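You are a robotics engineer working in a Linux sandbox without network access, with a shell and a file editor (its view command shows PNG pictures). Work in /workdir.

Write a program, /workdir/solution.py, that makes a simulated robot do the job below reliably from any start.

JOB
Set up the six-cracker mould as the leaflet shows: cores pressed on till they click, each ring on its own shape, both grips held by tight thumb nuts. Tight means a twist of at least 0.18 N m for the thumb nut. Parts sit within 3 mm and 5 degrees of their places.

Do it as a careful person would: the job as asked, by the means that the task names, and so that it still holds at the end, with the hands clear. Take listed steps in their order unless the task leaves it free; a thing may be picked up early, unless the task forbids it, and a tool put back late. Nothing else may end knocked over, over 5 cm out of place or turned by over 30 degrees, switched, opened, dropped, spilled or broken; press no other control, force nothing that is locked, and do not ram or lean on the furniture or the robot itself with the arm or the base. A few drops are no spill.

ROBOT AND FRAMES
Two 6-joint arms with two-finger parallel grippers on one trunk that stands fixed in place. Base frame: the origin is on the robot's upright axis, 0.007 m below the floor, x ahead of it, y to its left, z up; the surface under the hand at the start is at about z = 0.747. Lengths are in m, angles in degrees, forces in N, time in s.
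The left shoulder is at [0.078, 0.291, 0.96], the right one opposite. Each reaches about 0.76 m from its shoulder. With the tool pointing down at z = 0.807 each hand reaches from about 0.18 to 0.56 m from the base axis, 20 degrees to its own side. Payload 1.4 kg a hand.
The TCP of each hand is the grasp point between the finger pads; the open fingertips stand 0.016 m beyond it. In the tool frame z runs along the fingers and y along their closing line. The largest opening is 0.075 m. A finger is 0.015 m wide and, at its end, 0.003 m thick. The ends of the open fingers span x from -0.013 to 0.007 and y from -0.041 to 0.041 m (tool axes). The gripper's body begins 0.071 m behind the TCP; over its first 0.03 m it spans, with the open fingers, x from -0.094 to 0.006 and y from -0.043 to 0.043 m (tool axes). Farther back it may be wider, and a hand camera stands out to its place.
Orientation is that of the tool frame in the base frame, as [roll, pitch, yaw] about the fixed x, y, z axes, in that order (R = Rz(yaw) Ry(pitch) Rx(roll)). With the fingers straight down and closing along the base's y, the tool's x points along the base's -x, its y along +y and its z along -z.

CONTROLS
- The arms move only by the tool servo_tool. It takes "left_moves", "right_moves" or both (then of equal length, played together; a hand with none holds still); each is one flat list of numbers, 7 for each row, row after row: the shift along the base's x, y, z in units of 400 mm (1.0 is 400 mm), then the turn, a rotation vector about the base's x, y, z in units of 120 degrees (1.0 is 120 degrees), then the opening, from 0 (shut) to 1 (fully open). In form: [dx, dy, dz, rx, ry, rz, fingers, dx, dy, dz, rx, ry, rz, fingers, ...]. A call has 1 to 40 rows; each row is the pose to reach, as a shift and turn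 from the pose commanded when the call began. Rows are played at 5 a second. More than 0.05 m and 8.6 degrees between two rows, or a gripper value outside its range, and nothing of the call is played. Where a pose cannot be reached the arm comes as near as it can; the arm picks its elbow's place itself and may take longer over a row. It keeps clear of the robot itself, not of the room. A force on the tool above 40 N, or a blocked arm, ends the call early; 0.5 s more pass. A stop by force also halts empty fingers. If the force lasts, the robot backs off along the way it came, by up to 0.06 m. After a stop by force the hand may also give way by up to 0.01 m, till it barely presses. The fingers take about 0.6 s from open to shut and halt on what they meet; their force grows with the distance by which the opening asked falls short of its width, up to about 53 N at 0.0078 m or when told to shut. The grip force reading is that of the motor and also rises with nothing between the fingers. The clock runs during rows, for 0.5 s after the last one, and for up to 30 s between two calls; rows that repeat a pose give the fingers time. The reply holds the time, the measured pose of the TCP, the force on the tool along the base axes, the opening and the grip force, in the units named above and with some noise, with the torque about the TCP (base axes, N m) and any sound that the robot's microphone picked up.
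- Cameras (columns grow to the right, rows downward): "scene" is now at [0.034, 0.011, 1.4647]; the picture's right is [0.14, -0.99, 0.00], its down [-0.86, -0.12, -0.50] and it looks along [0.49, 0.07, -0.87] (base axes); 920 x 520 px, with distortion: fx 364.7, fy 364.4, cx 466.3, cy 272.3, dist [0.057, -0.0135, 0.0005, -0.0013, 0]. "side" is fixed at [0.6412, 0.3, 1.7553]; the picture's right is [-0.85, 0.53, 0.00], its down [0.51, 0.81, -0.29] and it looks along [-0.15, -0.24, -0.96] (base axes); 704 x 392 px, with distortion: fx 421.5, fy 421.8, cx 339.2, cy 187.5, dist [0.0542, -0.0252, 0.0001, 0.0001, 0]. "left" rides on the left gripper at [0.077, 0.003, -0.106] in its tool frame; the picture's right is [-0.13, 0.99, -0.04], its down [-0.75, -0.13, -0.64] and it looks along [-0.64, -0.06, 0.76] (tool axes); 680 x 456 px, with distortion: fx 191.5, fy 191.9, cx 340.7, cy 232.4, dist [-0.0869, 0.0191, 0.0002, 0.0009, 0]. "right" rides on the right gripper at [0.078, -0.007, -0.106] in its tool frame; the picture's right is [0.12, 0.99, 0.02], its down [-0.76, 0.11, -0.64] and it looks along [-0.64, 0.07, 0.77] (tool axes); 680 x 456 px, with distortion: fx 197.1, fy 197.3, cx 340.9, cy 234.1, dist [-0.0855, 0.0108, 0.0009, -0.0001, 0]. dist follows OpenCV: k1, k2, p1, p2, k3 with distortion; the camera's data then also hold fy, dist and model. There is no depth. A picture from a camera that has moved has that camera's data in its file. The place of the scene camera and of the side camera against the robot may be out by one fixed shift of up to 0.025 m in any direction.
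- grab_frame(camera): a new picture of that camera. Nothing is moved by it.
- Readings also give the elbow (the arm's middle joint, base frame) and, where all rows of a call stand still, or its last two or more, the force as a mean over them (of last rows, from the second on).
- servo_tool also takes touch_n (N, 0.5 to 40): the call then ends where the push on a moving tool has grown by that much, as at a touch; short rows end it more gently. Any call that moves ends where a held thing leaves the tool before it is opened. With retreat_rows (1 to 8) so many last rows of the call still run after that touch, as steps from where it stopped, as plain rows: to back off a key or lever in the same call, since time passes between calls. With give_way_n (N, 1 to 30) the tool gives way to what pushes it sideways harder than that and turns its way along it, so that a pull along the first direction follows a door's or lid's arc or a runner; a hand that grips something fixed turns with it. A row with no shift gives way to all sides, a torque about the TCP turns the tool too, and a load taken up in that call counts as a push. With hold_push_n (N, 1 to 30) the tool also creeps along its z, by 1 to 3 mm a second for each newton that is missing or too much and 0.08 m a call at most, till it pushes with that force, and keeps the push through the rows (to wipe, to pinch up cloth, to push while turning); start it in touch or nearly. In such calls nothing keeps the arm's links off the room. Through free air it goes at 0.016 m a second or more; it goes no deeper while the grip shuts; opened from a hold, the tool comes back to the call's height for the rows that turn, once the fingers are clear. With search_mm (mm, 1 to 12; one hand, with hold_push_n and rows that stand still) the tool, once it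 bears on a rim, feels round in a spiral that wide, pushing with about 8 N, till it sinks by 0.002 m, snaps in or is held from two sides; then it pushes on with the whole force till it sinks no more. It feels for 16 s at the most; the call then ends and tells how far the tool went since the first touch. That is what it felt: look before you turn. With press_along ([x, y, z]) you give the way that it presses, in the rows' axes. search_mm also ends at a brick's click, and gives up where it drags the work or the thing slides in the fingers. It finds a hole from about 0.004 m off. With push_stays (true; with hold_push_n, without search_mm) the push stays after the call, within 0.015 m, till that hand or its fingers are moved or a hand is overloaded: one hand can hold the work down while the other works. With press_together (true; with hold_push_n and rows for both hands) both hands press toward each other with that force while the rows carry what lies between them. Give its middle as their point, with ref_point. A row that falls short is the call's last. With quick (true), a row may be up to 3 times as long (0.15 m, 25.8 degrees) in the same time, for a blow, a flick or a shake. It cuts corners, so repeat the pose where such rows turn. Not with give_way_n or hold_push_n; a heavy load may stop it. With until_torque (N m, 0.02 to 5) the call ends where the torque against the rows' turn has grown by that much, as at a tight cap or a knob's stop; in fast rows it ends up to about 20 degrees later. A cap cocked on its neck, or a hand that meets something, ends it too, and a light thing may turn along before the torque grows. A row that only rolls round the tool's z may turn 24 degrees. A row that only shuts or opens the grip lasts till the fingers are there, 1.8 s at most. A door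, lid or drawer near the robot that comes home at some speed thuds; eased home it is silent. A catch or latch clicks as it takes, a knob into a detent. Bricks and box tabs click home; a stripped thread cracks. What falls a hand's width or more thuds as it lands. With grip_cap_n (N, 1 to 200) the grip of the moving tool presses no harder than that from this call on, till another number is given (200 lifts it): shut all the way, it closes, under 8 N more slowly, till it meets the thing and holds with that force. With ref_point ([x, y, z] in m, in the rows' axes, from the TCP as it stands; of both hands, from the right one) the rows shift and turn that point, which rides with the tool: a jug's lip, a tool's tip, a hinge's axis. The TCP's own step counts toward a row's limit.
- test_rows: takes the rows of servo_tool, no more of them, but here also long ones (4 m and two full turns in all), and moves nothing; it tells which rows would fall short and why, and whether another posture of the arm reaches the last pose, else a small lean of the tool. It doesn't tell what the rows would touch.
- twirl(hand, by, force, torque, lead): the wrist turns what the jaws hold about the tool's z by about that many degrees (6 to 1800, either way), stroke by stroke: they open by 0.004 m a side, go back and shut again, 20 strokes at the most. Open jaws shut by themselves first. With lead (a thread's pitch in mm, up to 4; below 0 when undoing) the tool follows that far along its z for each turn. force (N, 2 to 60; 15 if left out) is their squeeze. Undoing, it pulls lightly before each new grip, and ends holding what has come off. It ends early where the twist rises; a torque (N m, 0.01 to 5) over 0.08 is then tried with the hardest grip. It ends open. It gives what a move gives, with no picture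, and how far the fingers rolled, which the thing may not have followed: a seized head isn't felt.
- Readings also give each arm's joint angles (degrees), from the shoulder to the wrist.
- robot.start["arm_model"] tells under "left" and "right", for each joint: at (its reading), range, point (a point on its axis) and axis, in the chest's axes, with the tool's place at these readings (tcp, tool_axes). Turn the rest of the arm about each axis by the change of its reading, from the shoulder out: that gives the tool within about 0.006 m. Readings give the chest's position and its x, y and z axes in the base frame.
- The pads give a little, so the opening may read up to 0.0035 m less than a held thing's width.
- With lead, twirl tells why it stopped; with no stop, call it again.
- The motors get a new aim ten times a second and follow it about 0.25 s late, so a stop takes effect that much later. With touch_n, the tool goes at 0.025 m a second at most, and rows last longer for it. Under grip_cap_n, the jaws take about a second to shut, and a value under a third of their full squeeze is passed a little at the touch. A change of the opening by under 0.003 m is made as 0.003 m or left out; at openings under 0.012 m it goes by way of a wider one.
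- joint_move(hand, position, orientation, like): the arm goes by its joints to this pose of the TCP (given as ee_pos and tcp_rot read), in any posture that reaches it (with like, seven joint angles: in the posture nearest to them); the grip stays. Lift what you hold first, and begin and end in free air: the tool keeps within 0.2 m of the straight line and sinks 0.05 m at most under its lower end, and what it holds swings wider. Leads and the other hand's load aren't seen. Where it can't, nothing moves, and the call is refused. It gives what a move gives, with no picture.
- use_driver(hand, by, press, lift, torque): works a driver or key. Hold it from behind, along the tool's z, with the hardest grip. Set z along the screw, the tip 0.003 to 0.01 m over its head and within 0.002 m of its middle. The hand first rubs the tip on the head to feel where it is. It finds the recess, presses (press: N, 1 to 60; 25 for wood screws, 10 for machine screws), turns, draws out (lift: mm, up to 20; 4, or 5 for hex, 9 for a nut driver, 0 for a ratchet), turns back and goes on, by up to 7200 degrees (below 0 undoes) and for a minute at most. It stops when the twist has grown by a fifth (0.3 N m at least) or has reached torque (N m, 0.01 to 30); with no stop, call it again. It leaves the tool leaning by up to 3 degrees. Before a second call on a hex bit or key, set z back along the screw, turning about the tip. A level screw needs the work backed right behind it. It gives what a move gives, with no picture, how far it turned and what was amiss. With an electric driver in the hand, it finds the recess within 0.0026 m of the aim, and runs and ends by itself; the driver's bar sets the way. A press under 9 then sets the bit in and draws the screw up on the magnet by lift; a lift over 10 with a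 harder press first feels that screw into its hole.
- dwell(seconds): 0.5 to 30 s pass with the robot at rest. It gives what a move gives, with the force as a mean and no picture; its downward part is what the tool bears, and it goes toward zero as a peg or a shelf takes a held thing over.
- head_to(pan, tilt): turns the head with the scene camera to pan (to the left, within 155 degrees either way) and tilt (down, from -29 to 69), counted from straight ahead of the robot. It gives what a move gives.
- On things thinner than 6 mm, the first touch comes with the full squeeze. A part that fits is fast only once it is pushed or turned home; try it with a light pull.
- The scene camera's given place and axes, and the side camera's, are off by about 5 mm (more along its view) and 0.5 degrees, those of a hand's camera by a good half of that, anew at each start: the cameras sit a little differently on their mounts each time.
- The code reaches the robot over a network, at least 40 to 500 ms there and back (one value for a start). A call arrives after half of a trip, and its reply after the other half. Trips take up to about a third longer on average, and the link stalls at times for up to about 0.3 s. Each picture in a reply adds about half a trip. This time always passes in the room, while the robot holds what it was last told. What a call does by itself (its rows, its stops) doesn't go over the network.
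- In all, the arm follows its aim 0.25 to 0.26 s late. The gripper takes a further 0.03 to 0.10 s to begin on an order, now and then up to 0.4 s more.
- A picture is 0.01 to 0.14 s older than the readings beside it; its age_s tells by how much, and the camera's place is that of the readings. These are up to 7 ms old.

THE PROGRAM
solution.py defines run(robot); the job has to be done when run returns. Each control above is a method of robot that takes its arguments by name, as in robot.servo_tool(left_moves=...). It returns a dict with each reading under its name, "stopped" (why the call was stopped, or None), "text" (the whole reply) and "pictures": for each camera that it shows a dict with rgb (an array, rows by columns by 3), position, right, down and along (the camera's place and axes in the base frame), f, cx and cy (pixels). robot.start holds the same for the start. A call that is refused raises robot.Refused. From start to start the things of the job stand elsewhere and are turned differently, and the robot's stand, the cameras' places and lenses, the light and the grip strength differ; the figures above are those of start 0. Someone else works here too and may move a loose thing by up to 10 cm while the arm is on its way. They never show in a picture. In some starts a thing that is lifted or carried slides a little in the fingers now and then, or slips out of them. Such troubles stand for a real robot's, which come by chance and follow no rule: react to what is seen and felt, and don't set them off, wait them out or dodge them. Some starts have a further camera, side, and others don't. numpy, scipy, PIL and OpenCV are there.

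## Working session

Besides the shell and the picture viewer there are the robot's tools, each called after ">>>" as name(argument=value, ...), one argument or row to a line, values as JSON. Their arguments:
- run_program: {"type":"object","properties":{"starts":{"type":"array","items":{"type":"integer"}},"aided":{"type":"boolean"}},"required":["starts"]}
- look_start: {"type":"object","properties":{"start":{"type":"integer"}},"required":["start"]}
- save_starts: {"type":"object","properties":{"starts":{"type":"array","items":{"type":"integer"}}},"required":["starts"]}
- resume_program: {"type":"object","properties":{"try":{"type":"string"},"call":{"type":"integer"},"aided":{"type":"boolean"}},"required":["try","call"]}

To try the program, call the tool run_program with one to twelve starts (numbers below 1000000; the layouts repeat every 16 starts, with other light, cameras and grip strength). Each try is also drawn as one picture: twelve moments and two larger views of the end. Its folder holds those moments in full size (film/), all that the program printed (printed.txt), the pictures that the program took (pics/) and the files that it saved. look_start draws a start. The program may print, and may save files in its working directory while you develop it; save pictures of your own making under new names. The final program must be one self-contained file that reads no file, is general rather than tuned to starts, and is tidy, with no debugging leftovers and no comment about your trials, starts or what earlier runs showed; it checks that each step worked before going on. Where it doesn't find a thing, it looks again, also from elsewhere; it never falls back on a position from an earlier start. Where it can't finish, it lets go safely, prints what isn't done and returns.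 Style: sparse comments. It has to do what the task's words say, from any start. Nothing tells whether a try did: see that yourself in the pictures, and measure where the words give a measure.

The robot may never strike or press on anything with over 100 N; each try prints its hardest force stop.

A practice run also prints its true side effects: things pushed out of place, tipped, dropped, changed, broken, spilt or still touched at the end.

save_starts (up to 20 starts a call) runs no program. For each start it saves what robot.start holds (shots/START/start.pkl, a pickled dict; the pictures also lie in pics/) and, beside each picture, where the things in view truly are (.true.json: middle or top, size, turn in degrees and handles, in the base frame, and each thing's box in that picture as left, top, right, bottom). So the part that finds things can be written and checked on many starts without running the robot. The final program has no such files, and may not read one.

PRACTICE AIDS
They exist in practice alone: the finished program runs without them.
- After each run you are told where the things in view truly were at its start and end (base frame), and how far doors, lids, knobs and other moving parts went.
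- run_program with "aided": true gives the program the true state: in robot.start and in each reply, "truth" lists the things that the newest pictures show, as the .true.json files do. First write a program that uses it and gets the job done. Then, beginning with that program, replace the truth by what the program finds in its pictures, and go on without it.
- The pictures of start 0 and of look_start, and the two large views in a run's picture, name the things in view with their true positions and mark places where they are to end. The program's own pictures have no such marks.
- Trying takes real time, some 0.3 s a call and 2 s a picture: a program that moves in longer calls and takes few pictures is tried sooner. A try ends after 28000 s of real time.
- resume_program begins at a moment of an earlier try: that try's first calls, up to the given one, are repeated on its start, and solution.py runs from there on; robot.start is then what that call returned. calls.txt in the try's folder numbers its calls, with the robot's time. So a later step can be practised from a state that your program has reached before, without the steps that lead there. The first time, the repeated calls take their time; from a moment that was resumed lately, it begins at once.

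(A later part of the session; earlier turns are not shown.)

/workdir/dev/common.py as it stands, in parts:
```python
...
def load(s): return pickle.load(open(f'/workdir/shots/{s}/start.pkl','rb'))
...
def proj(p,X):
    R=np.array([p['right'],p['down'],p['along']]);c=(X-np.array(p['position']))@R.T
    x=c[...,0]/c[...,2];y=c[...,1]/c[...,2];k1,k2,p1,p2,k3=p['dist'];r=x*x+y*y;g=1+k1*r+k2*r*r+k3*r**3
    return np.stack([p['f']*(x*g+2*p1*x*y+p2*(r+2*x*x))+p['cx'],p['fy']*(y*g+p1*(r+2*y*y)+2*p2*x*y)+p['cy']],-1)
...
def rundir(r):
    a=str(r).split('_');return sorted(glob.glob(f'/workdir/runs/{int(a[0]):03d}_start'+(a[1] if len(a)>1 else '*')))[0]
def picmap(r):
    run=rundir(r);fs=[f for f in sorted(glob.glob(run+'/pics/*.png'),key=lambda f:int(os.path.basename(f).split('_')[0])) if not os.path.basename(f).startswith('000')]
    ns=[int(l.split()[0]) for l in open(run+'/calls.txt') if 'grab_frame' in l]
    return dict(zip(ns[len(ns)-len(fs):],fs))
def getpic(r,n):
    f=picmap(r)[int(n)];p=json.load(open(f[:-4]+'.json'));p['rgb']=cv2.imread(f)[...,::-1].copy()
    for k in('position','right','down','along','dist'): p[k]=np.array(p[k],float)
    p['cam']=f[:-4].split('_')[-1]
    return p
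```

View /workdir/dev/t.png

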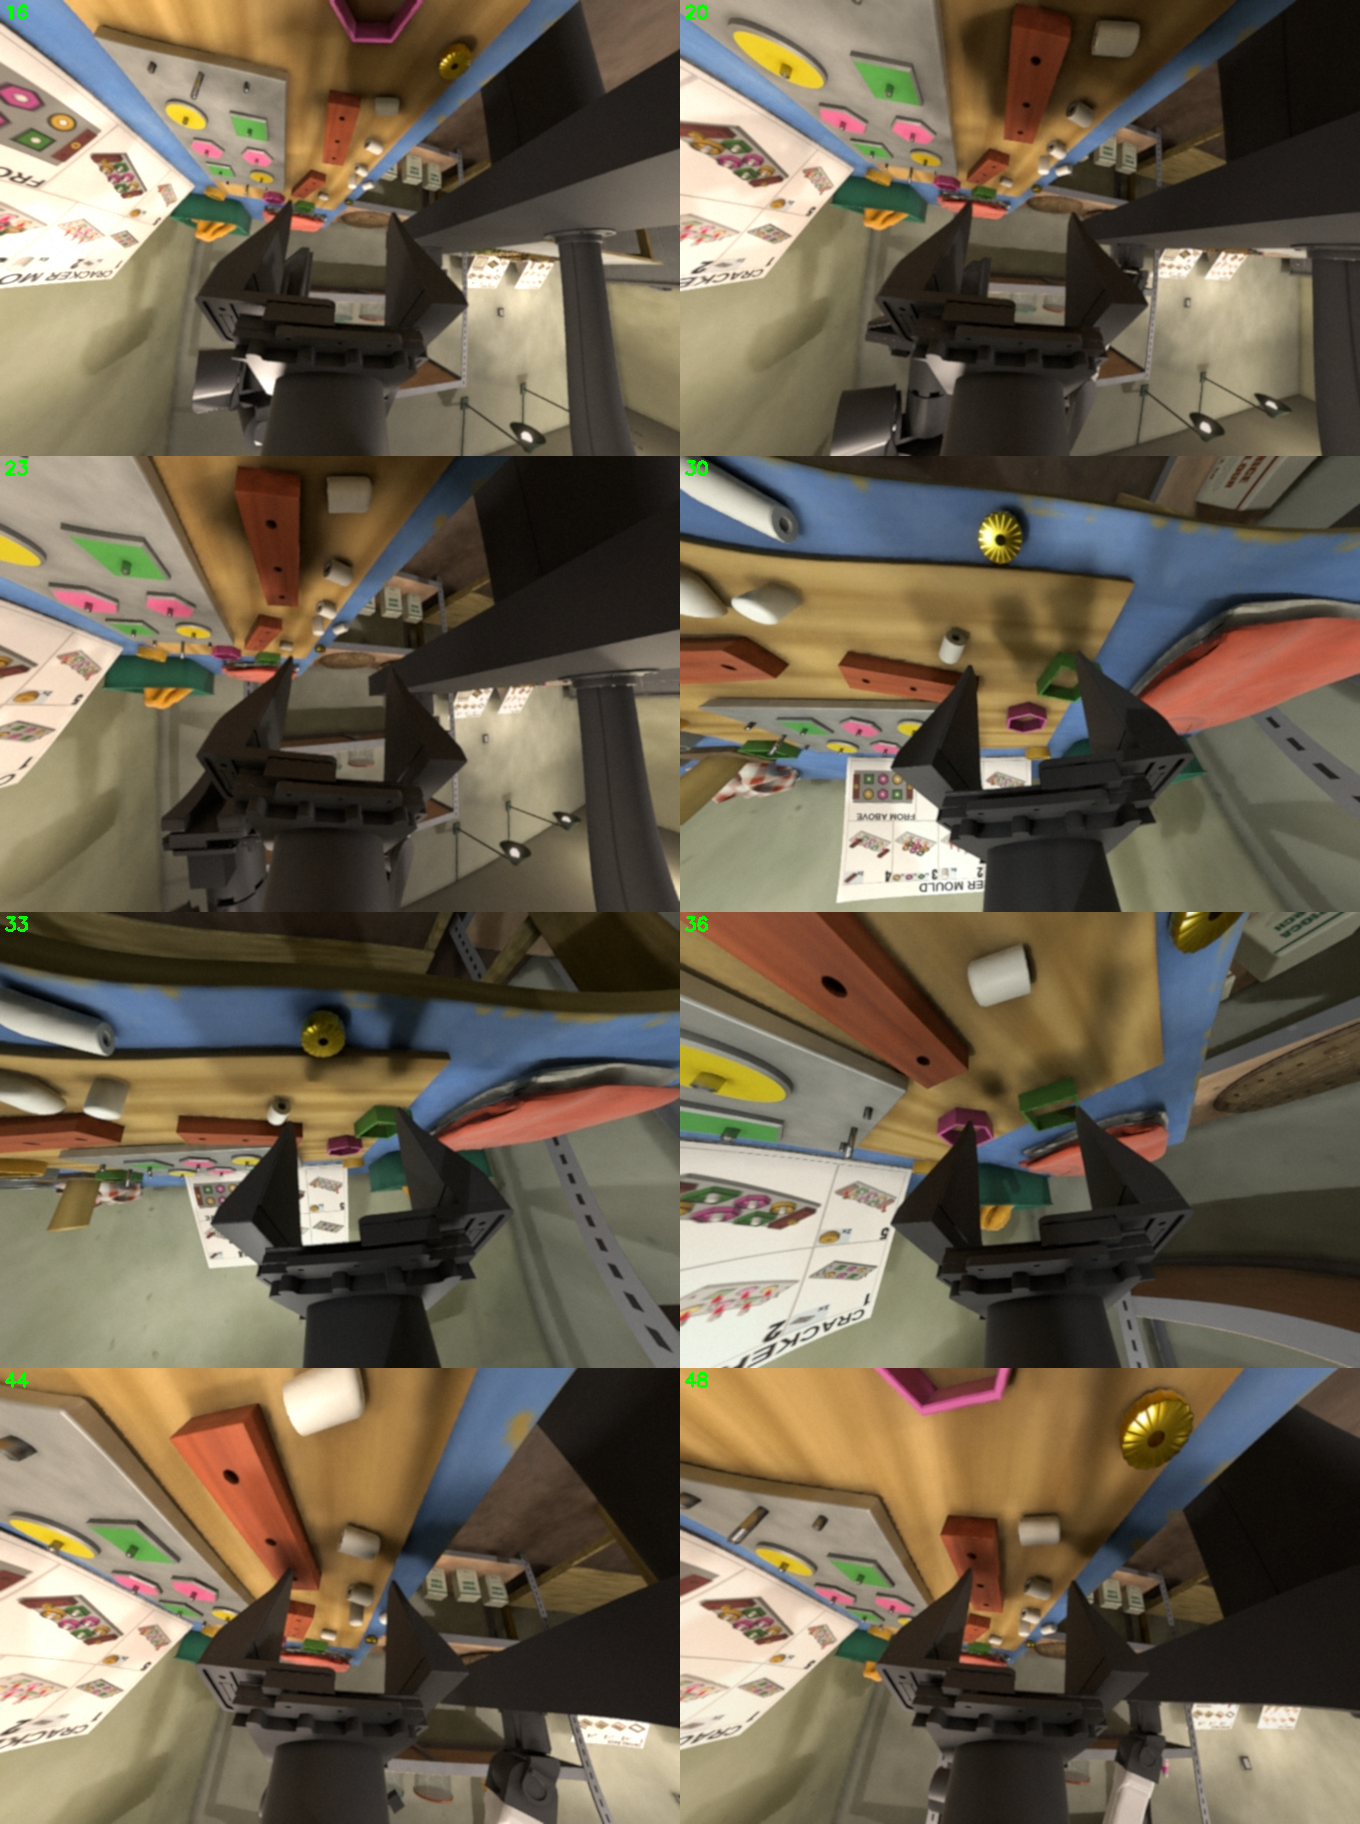

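```bash
cd /workdir; python3 - <<'E'
import sys;sys.path.insert(0,'dev')
from common import *
from kin import *
log={l[0]:l[3] for l in pickle.load(open(rundir(7)+'/log.pkl','rb'))}
ims=[]
for n,m in((17,15),(24,22)):
    p=getpic(7,n);im=cv2.resize(p['rgb'][...,::-1],None,fx=4,fy=4,interpolation=cv2.INTER_CUBIC);im=(255*(im/255.)**.6).astype(np.uint8)
    r=log[m];cs=[]
    for h in('left','right'):
        t=np.array(r[h+'_ee_pos']);R=Ro.from_euler('xyz',r[h+'_tcp_rot'],degrees=True).as_matrix()
        for X,c in(([0,0,0],(0,255,0)),([.077,0,-.106],(0,0,255)),([.077,.02,-.106],(255,0,0)),([.097,0,-.106],(255,255,0))):
            u=(proj(p,t+R@X)+.5)*4;cv2.circle(im,tuple(u.astype(int)),4,c,-1);cs.append(u)
    c=np.mean(cs,0).astype(int);ims.append(im[c[1]-330:c[1]+300,c[0]-450:c[0]+400])
a=np.hstack([getpic(7,n)['rgb'][180:370,200:480] for n in(5,11)])[...,::-1];a=cv2.resize((255*(a/255.)**.6).astype(np.uint8),None,fx=3,fy=3,interpolation=cv2.INTER_CUBIC)
cv2.imwrite('dev/t.png',np.vstack([np.hstack(ims)[:,:1680],a]))
E
```

```text
(no output)
```

View /workdir/dev/t.png

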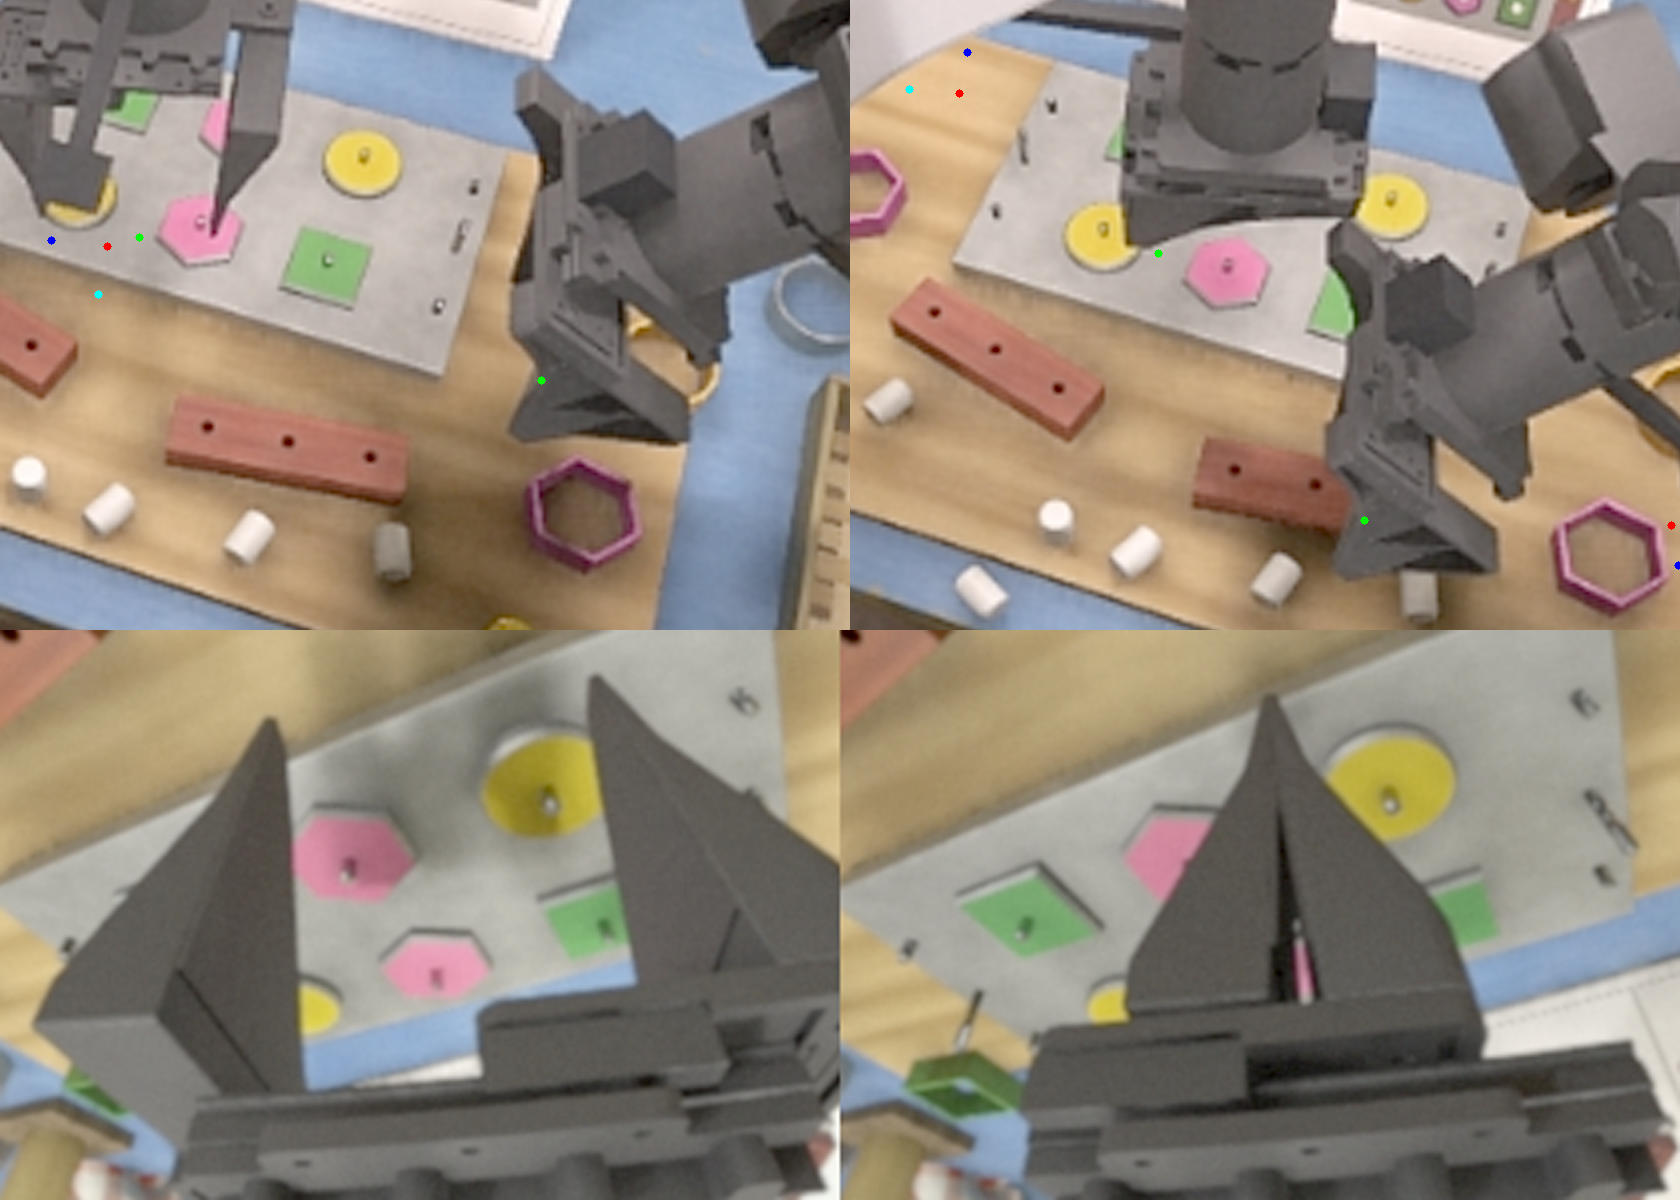

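```bash
mkdir -p /workdir/dev/src; cd /workdir/dev/src; cat > a_geometry.py <<'E'
"""Sets up the six-cracker mould: cores, rings, grips and thumb nuts, in the leaflet's order."""
import cv2
import numpy as np
from scipy.optimize import least_squares
from scipy.spatial import ConvexHull
from scipy.spatial.transform import Rotation

rad, deg, norm = np.radians, np.degrees, np.linalg.norm
UP = np.array([0.0, 0.0, 1.0])


class Trouble(Exception):
    """A step did not work; it may be tried again."""


# ---------------------------------------------------------------- poses

def rot_x(a):
    c, s = np.cos(a), np.sin(a)
    return np.array([[1, 0, 0], [0, c, -s], [0, s, c]])


def rot_y(a):
    c, s = np.cos(a), np.sin(a)
    return np.array([[c, 0, s], [0, 1, 0], [-s, 0, c]])


def rot_z(a):
    c, s = np.cos(a), np.sin(a)
    return np.array([[c, -s, 0], [s, c, 0], [0, 0, 1]])


def rot(vector):
    return cv2.Rodrigues(np.array(vector, float))[0]


def rotvec(R):
    return Rotation.from_matrix(R).as_rotvec()


def pose(p=(0, 0, 0), R=np.eye(3)):
    T = np.eye(4)
    T[:3, :3], T[:3, 3] = R, p
    return T


def inv(T):
    return pose(-T[:3, :3].T @ T[:3, 3], T[:3, :3].T)


def apply(T, X):
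    return np.asarray(X, float) @ T[:3, :3].T + T[:3, 3]


def shifted(T, d):
    return pose(T[:3, 3] + d, T[:3, :3])


def turned(T, vector, about):
    R = rot(vector)
    return pose(about + R @ (T[:3, 3] - about), R @ T[:3, :3])


def blend(A, B, t):
    return pose(A[:3, 3] + t * (B[:3, 3] - A[:3, 3]), rot(t * rotvec(B[:3, :3] @ A[:3, :3].T)) @ A[:3, :3])


def wrap(a, period=2 * np.pi):
    return (a + period / 2) % period - period / 2


def heading(a):
    return np.array([np.cos(a), np.sin(a), 0.0])


def angle_of(v):
    return np.arctan2(v[1], v[0])


def yaw_of(T):
    return angle_of(T[:, 0])


def tilt_of(T):
    return np.arccos(np.clip(T[2, 2], -1, 1))


def hand_axes(azimuth, lean):
    """Closing line level, camera behind the fingers, which lean towards the azimuth."""
    return rot_z(azimuth) @ rot_y(np.pi - lean)


# ---------------------------------------------------------------- arm kinematics

JOINT_MIN = rad([-148, -88, 2, -88, -88, -118])
JOINT_MAX = rad([173, 118, 175, 88, 88, 118])
UPPER_ARM, FOREARM, WRIST = 0.264, np.array([-0.06, 0, 0.245]), 0.074
TOOL = np.array([0.044, 0, 0.1663])


def arm_root(side):
    return np.array([0.06, -0.3 * side, 0.96])


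def chain(side, q):
    """Tool pose, and the axis and a point of each joint."""
    R = rot_z(side * q[0])
    points = [arm_root(side)]
    axes = [side * UP, R[:, 1], R[:, 1], R[:, 1]]
    for link, angle in (([0.02, 0, 0], q[1]), ([0, 0, UPPER_ARM], q[2]), (FOREARM, q[3])):
        points.append(points[-1] + R @ link)
        R = R @ rot_y(angle)
    points += [points[-1] + WRIST * R[:, 2]] * 2
    axes.append(side * R[:, 0])
    R = R @ rot_x(side * q[4])
    axes.append(side * R[:, 2])
    R = R @ rot_z(side * q[5])
    return pose(points[-1] + R @ TOOL, R), np.array(axes), np.array(points)


def forward(side, q):
    return chain(side, q)[0]


def jacobian(side, q, point):
    _, axes, points = chain(side, q)
    return np.hstack([np.cross(axes, point - points), axes]).T


def inverse(side, T):
    """Elbow-up joint angles for a tool pose, or None where it is too far."""
    w = T[:3, 3] - T[:3, :3] @ TOOL - arm_root(side)
    base = angle_of(w)
    M = rot_z(-base) @ T[:3, :3]
    pitch = np.arctan2(M[0, 2], M[2, 2]) % (2 * np.pi)
    r = np.hypot(w[0], w[1]) - 0.02 - WRIST * np.sin(pitch)
    z = w[2] - WRIST * np.cos(pitch)
    fore = norm(FOREARM)
    c = (r * r + z * z - UPPER_ARM ** 2 - fore ** 2) / (2 * UPPER_ARM * fore)
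    if abs(c) > 1:
        return None
    bend = np.arccos(c)
    shoulder = np.arctan2(r, z) - np.arctan2(fore * np.sin(bend), UPPER_ARM + fore * c)
    elbow = bend + np.arctan2(-FOREARM[0], FOREARM[2])
    return np.array([side * base, shoulder, elbow, pitch - shoulder - elbow,
                     -side * np.arcsin(np.clip(M[1, 2], -1, 1)), side * np.arctan2(M[1, 0], M[1, 1])])
E
cd ..; cat > fing0.py <<'E'
from common import *
import sys;sys.path.insert(0,'src')
from a_geometry import *
# composite finger pictures
ims=[]
for run in('6_0','6_16'):
    for h in('left','right'):
        P=[p for p in (getpic(run,n) for n in picmap(run)) if p['cam']==h]
        c=np.percentile([p['rgb'].mean(2) for p in P[:8]],70,axis=0)
        ims.append(cv2.resize(c[185:275,260:440].astype(np.uint8),None,fx=4,fy=4,interpolation=cv2.INTER_CUBIC))
cv2.imwrite('t.png',np.vstack([np.hstack(ims[:2]),np.hstack(ims[2:])]))
E
python3 fing0.py
```

```text
(no output)
```

View /workdir/dev/t.png

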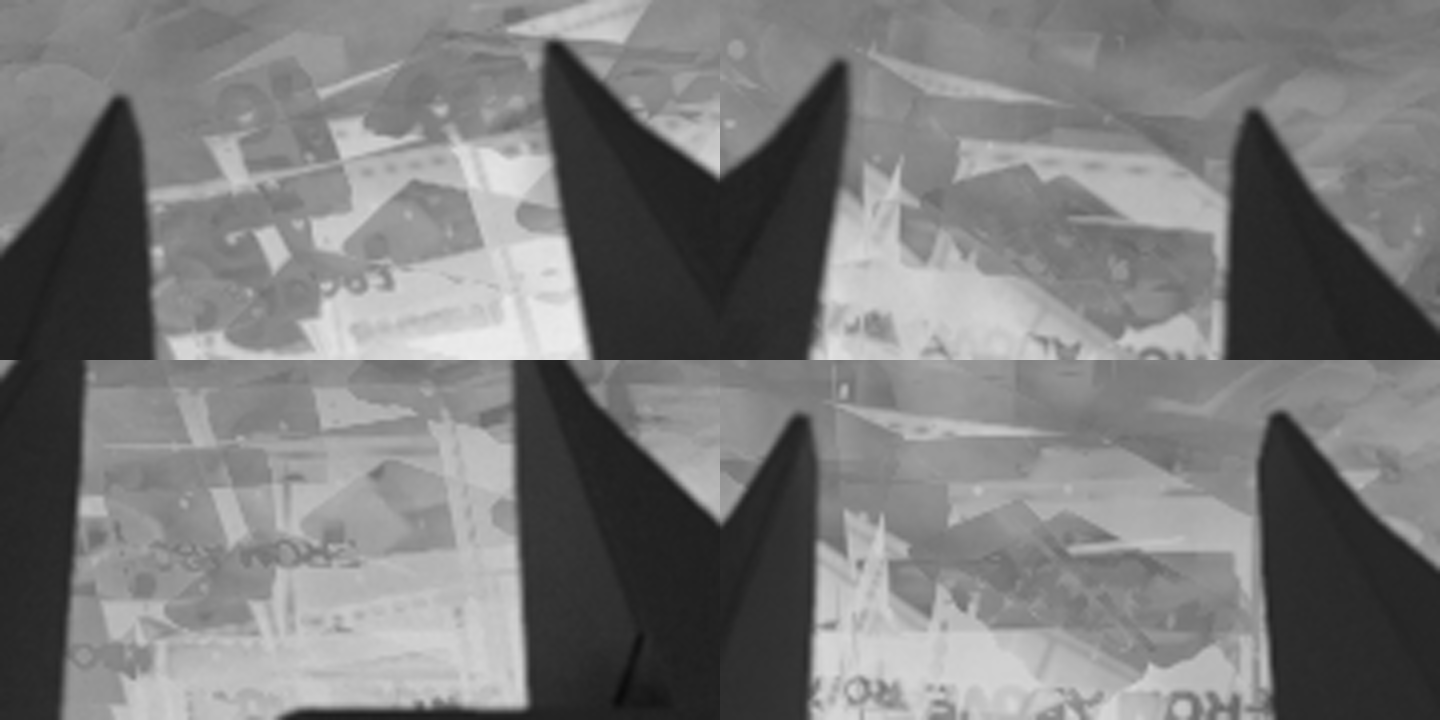

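```bash
cd /workdir; ls dev dev/src runs
```

```text
dev:
__pycache__
c1.png
c2.png
c3.png
cal0.pkl
cal0.py
cal1.py
cal2.py
common.py
crop.py
fing0.py
j1.py
kin.py
kin0.py
list.py
m0.png
m1.png
mont.py
o1.py
o2.py
rob.py
src
t.png
tile.py

dev/src:
a_geometry.py

runs:
003_start0
004_start0
005_start0
006_start0
006_start16
007_start0
```

```bash
cd /workdir; ls -la . dev dev/src runs; cat dev/src/a_geometry.py
```

```text
.:
total 36
drwxr-xr-x  7 agent agent 4096 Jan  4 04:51 .
drwxr-xr-x 22 root  root  4096 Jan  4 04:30 ..
drwxr-xr-x  4 agent agent 4096 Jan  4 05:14 dev
drwxr-xr-x  2 agent agent 4096 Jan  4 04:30 pics
drwxr-xr-x  8 agent agent 4096 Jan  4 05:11 runs
drwxr-xr-x 38 agent agent 4096 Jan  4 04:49 shots
-rw-r--r--  1 agent agent 1213 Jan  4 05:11 solution.py
drwxr-xr-x  3 agent agent 4096 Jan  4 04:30 start0

dev:
total 9988
drwxr-xr-x 4 agent agent    4096 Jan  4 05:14 .
drwxr-xr-x 7 agent agent    4096 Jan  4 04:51 ..
drwxr-xr-x 2 agent agent    4096 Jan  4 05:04 __pycache__
-rw-r--r-- 1 agent agent 1345663 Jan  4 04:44 c1.png
-rw-r--r-- 1 agent agent  869839 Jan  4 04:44 c2.png
-rw-r--r-- 1 agent agent 1319586 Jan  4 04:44 c3.png
-rw-r--r-- 1 agent agent   13461 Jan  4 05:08 cal0.pkl
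-rw-r--r-- 1 agent agent    4358 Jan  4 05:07 cal0.py
-rw-r--r-- 1 agent agent    1609 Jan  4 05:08 cal1.py
-rw-r--r-- 1 agent agent    1932 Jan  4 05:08 cal2.py
-rw-r--r-- 1 agent agent    1667 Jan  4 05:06 common.py
-rw-r--r-- 1 agent agent     226 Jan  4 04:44 crop.py
-rw-r--r-- 1 agent agent     502 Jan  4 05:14 fing0.py
-rw-r--r-- 1 agent agent     391 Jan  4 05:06 j1.py
-rw-r--r-- 1 agent agent    1975 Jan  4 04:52 kin.py
-rw-r--r-- 1 agent agent     790 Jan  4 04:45 kin0.py
-rw-r--r-- 1 agent agent     609 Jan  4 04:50 list.py
-rw-r--r-- 1 agent agent 2902704 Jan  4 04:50 m0.png
-rw-r--r-- 1 agent agent 3338842 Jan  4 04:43 m1.png
-rw-r--r-- 1 agent agent     341 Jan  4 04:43 mont.py
-rw-r--r-- 1 agent agent     549 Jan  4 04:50 o1.py
-rw-r--r-- 1 agent agent    1497 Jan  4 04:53 o2.py
-rw-r--r-- 1 agent agent    1736 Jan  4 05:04 rob.py
drwxr-xr-x 2 agent agent    4096 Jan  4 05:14 src
-rw-r--r-- 1 agent agent  337546 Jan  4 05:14 t.png
-rw-r--r-- 1 agent agent     803 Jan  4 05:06 tile.py

dev/src:
total 12
drwxr-xr-x 2 agent agent 4096 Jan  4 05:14 .
drwxr-xr-x 4 agent agent 4096 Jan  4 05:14 ..
-rw-r--r-- 1 agent agent 3972 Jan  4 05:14 a_geometry.py

runs:
total 32
drwxr-xr-x 8 agent agent 4096 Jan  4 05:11 .
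drwxr-xr-x 7 agent agent 4096 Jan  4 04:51 ..
drwxr-xr-x 4 agent agent 4096 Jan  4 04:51 003_start0
drwxr-xr-x 4 agent agent 4096 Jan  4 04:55 004_start0
drwxr-xr-x 4 agent agent 4096 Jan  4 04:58 005_start0
drwxr-xr-x 4 agent agent 4096 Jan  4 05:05 006_start0
drwxr-xr-x 4 agent agent 4096 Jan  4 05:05 006_start16
drwxr-xr-x 4 agent agent 4096 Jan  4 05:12 007_start0
"""Sets up the six-cracker mould: cores, rings, grips and thumb nuts, in the leaflet's order."""
import cv2
import numpy as np
from scipy.optimize import least_squares
from scipy.spatial import ConvexHull
from scipy.spatial.transform import Rotation

rad, deg, norm = np.radians, np.degrees, np.linalg.norm
UP = np.array([0.0, 0.0, 1.0])


class Trouble(Exception):
    """A step did not work; it may be tried again."""


# ---------------------------------------------------------------- poses

def rot_x(a):
    c, s = np.cos(a), np.sin(a)
    return np.array([[1, 0, 0], [0, c, -s], [0, s, c]])


def rot_y(a):
    c, s = np.cos(a), np.sin(a)
    return np.array([[c, 0, s], [0, 1, 0], [-s, 0, c]])


def rot_z(a):
    c, s = np.cos(a), np.sin(a)
    return np.array([[c, -s, 0], [s, c, 0], [0, 0, 1]])


def rot(vector):
    return cv2.Rodrigues(np.array(vector, float))[0]


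def rotvec(R):
    return Rotation.from_matrix(R).as_rotvec()


def pose(p=(0, 0, 0), R=np.eye(3)):
    T = np.eye(4)
    T[:3, :3], T[:3, 3] = R, p
    return T


def inv(T):
    return pose(-T[:3, :3].T @ T[:3, 3], T[:3, :3].T)


def apply(T, X):
    return np.asarray(X, float) @ T[:3, :3].T + T[:3, 3]


def shifted(T, d):
    return pose(T[:3, 3] + d, T[:3, :3])


def turned(T, vector, about):
    R = rot(vector)
    return pose(about + R @ (T[:3, 3] - about), R @ T[:3, :3])


def blend(A, B, t):
    return pose(A[:3, 3] + t * (B[:3, 3] - A[:3, 3]), rot(t * rotvec(B[:3, :3] @ A[:3, :3].T)) @ A[:3, :3])


def wrap(a, period=2 * np.pi):
    return (a + period / 2) % period - period / 2


def heading(a):
    return np.array([np.cos(a), np.sin(a), 0.0])


def angle_of(v):
    return np.arctan2(v[1], v[0])


def yaw_of(T):
    return angle_of(T[:, 0])


def tilt_of(T):
    return np.arccos(np.clip(T[2, 2], -1, 1))


def hand_axes(azimuth, lean):
    """Closing line level, camera behind the fingers, which lean towards the azimuth."""
    return rot_z(azimuth) @ rot_y(np.pi - lean)


# ---------------------------------------------------------------- arm kinematics

JOINT_MIN = rad([-148, -88, 2, -88, -88, -118])
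JOINT_MAX = rad([173, 118, 175, 88, 88, 118])
UPPER_ARM, FOREARM, WRIST = 0.264, np.array([-0.06, 0, 0.245]), 0.074
TOOL = np.array([0.044, 0, 0.1663])


def arm_root(side):
    return np.array([0.06, -0.3 * side, 0.96])


def chain(side, q):
    """Tool pose, and the axis and a point of each joint."""
    R = rot_z(side * q[0])
    points = [arm_root(side)]
    axes = [side * UP, R[:, 1], R[:, 1], R[:, 1]]
    for link, angle in (([0.02, 0, 0], q[1]), ([0, 0, UPPER_ARM], q[2]), (FOREARM, q[3])):
        points.append(points[-1] + R @ link)
        R = R @ rot_y(angle)
    points += [points[-1] + WRIST * R[:, 2]] * 2
    axes.append(side * R[:, 0])
    R = R @ rot_x(side * q[4])
    axes.append(side * R[:, 2])
    R = R @ rot_z(side * q[5])
    return pose(points[-1] + R @ TOOL, R), np.array(axes), np.array(points)


def forward(side, q):
    return chain(side, q)[0]


def jacobian(side, q, point):
    _, axes, points = chain(side, q)
    return np.hstack([np.cross(axes, point - points), axes]).T


def inverse(side, T):
    """Elbow-up joint angles for a tool pose, or None where it is too far."""
    w = T[:3, 3] - T[:3, :3] @ TOOL - arm_root(side)
    base = angle_of(w)
    M = rot_z(-base) @ T[:3, :3]
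    pitch = np.arctan2(M[0, 2], M[2, 2]) % (2 * np.pi)
    r = np.hypot(w[0], w[1]) - 0.02 - WRIST * np.sin(pitch)
    z = w[2] - WRIST * np.cos(pitch)
    fore = norm(FOREARM)
    c = (r * r + z * z - UPPER_ARM ** 2 - fore ** 2) / (2 * UPPER_ARM * fore)
    if abs(c) > 1:
        return None
    bend = np.arccos(c)
    shoulder = np.arctan2(r, z) - np.arctan2(fore * np.sin(bend), UPPER_ARM + fore * c)
    elbow = bend + np.arctan2(-FOREARM[0], FOREARM[2])
    return np.array([side * base, shoulder, elbow, pitch - shoulder - elbow,
                     -side * np.arcsin(np.clip(M[1, 2], -1, 1)), side * np.arctan2(M[1, 0], M[1, 1])])
```

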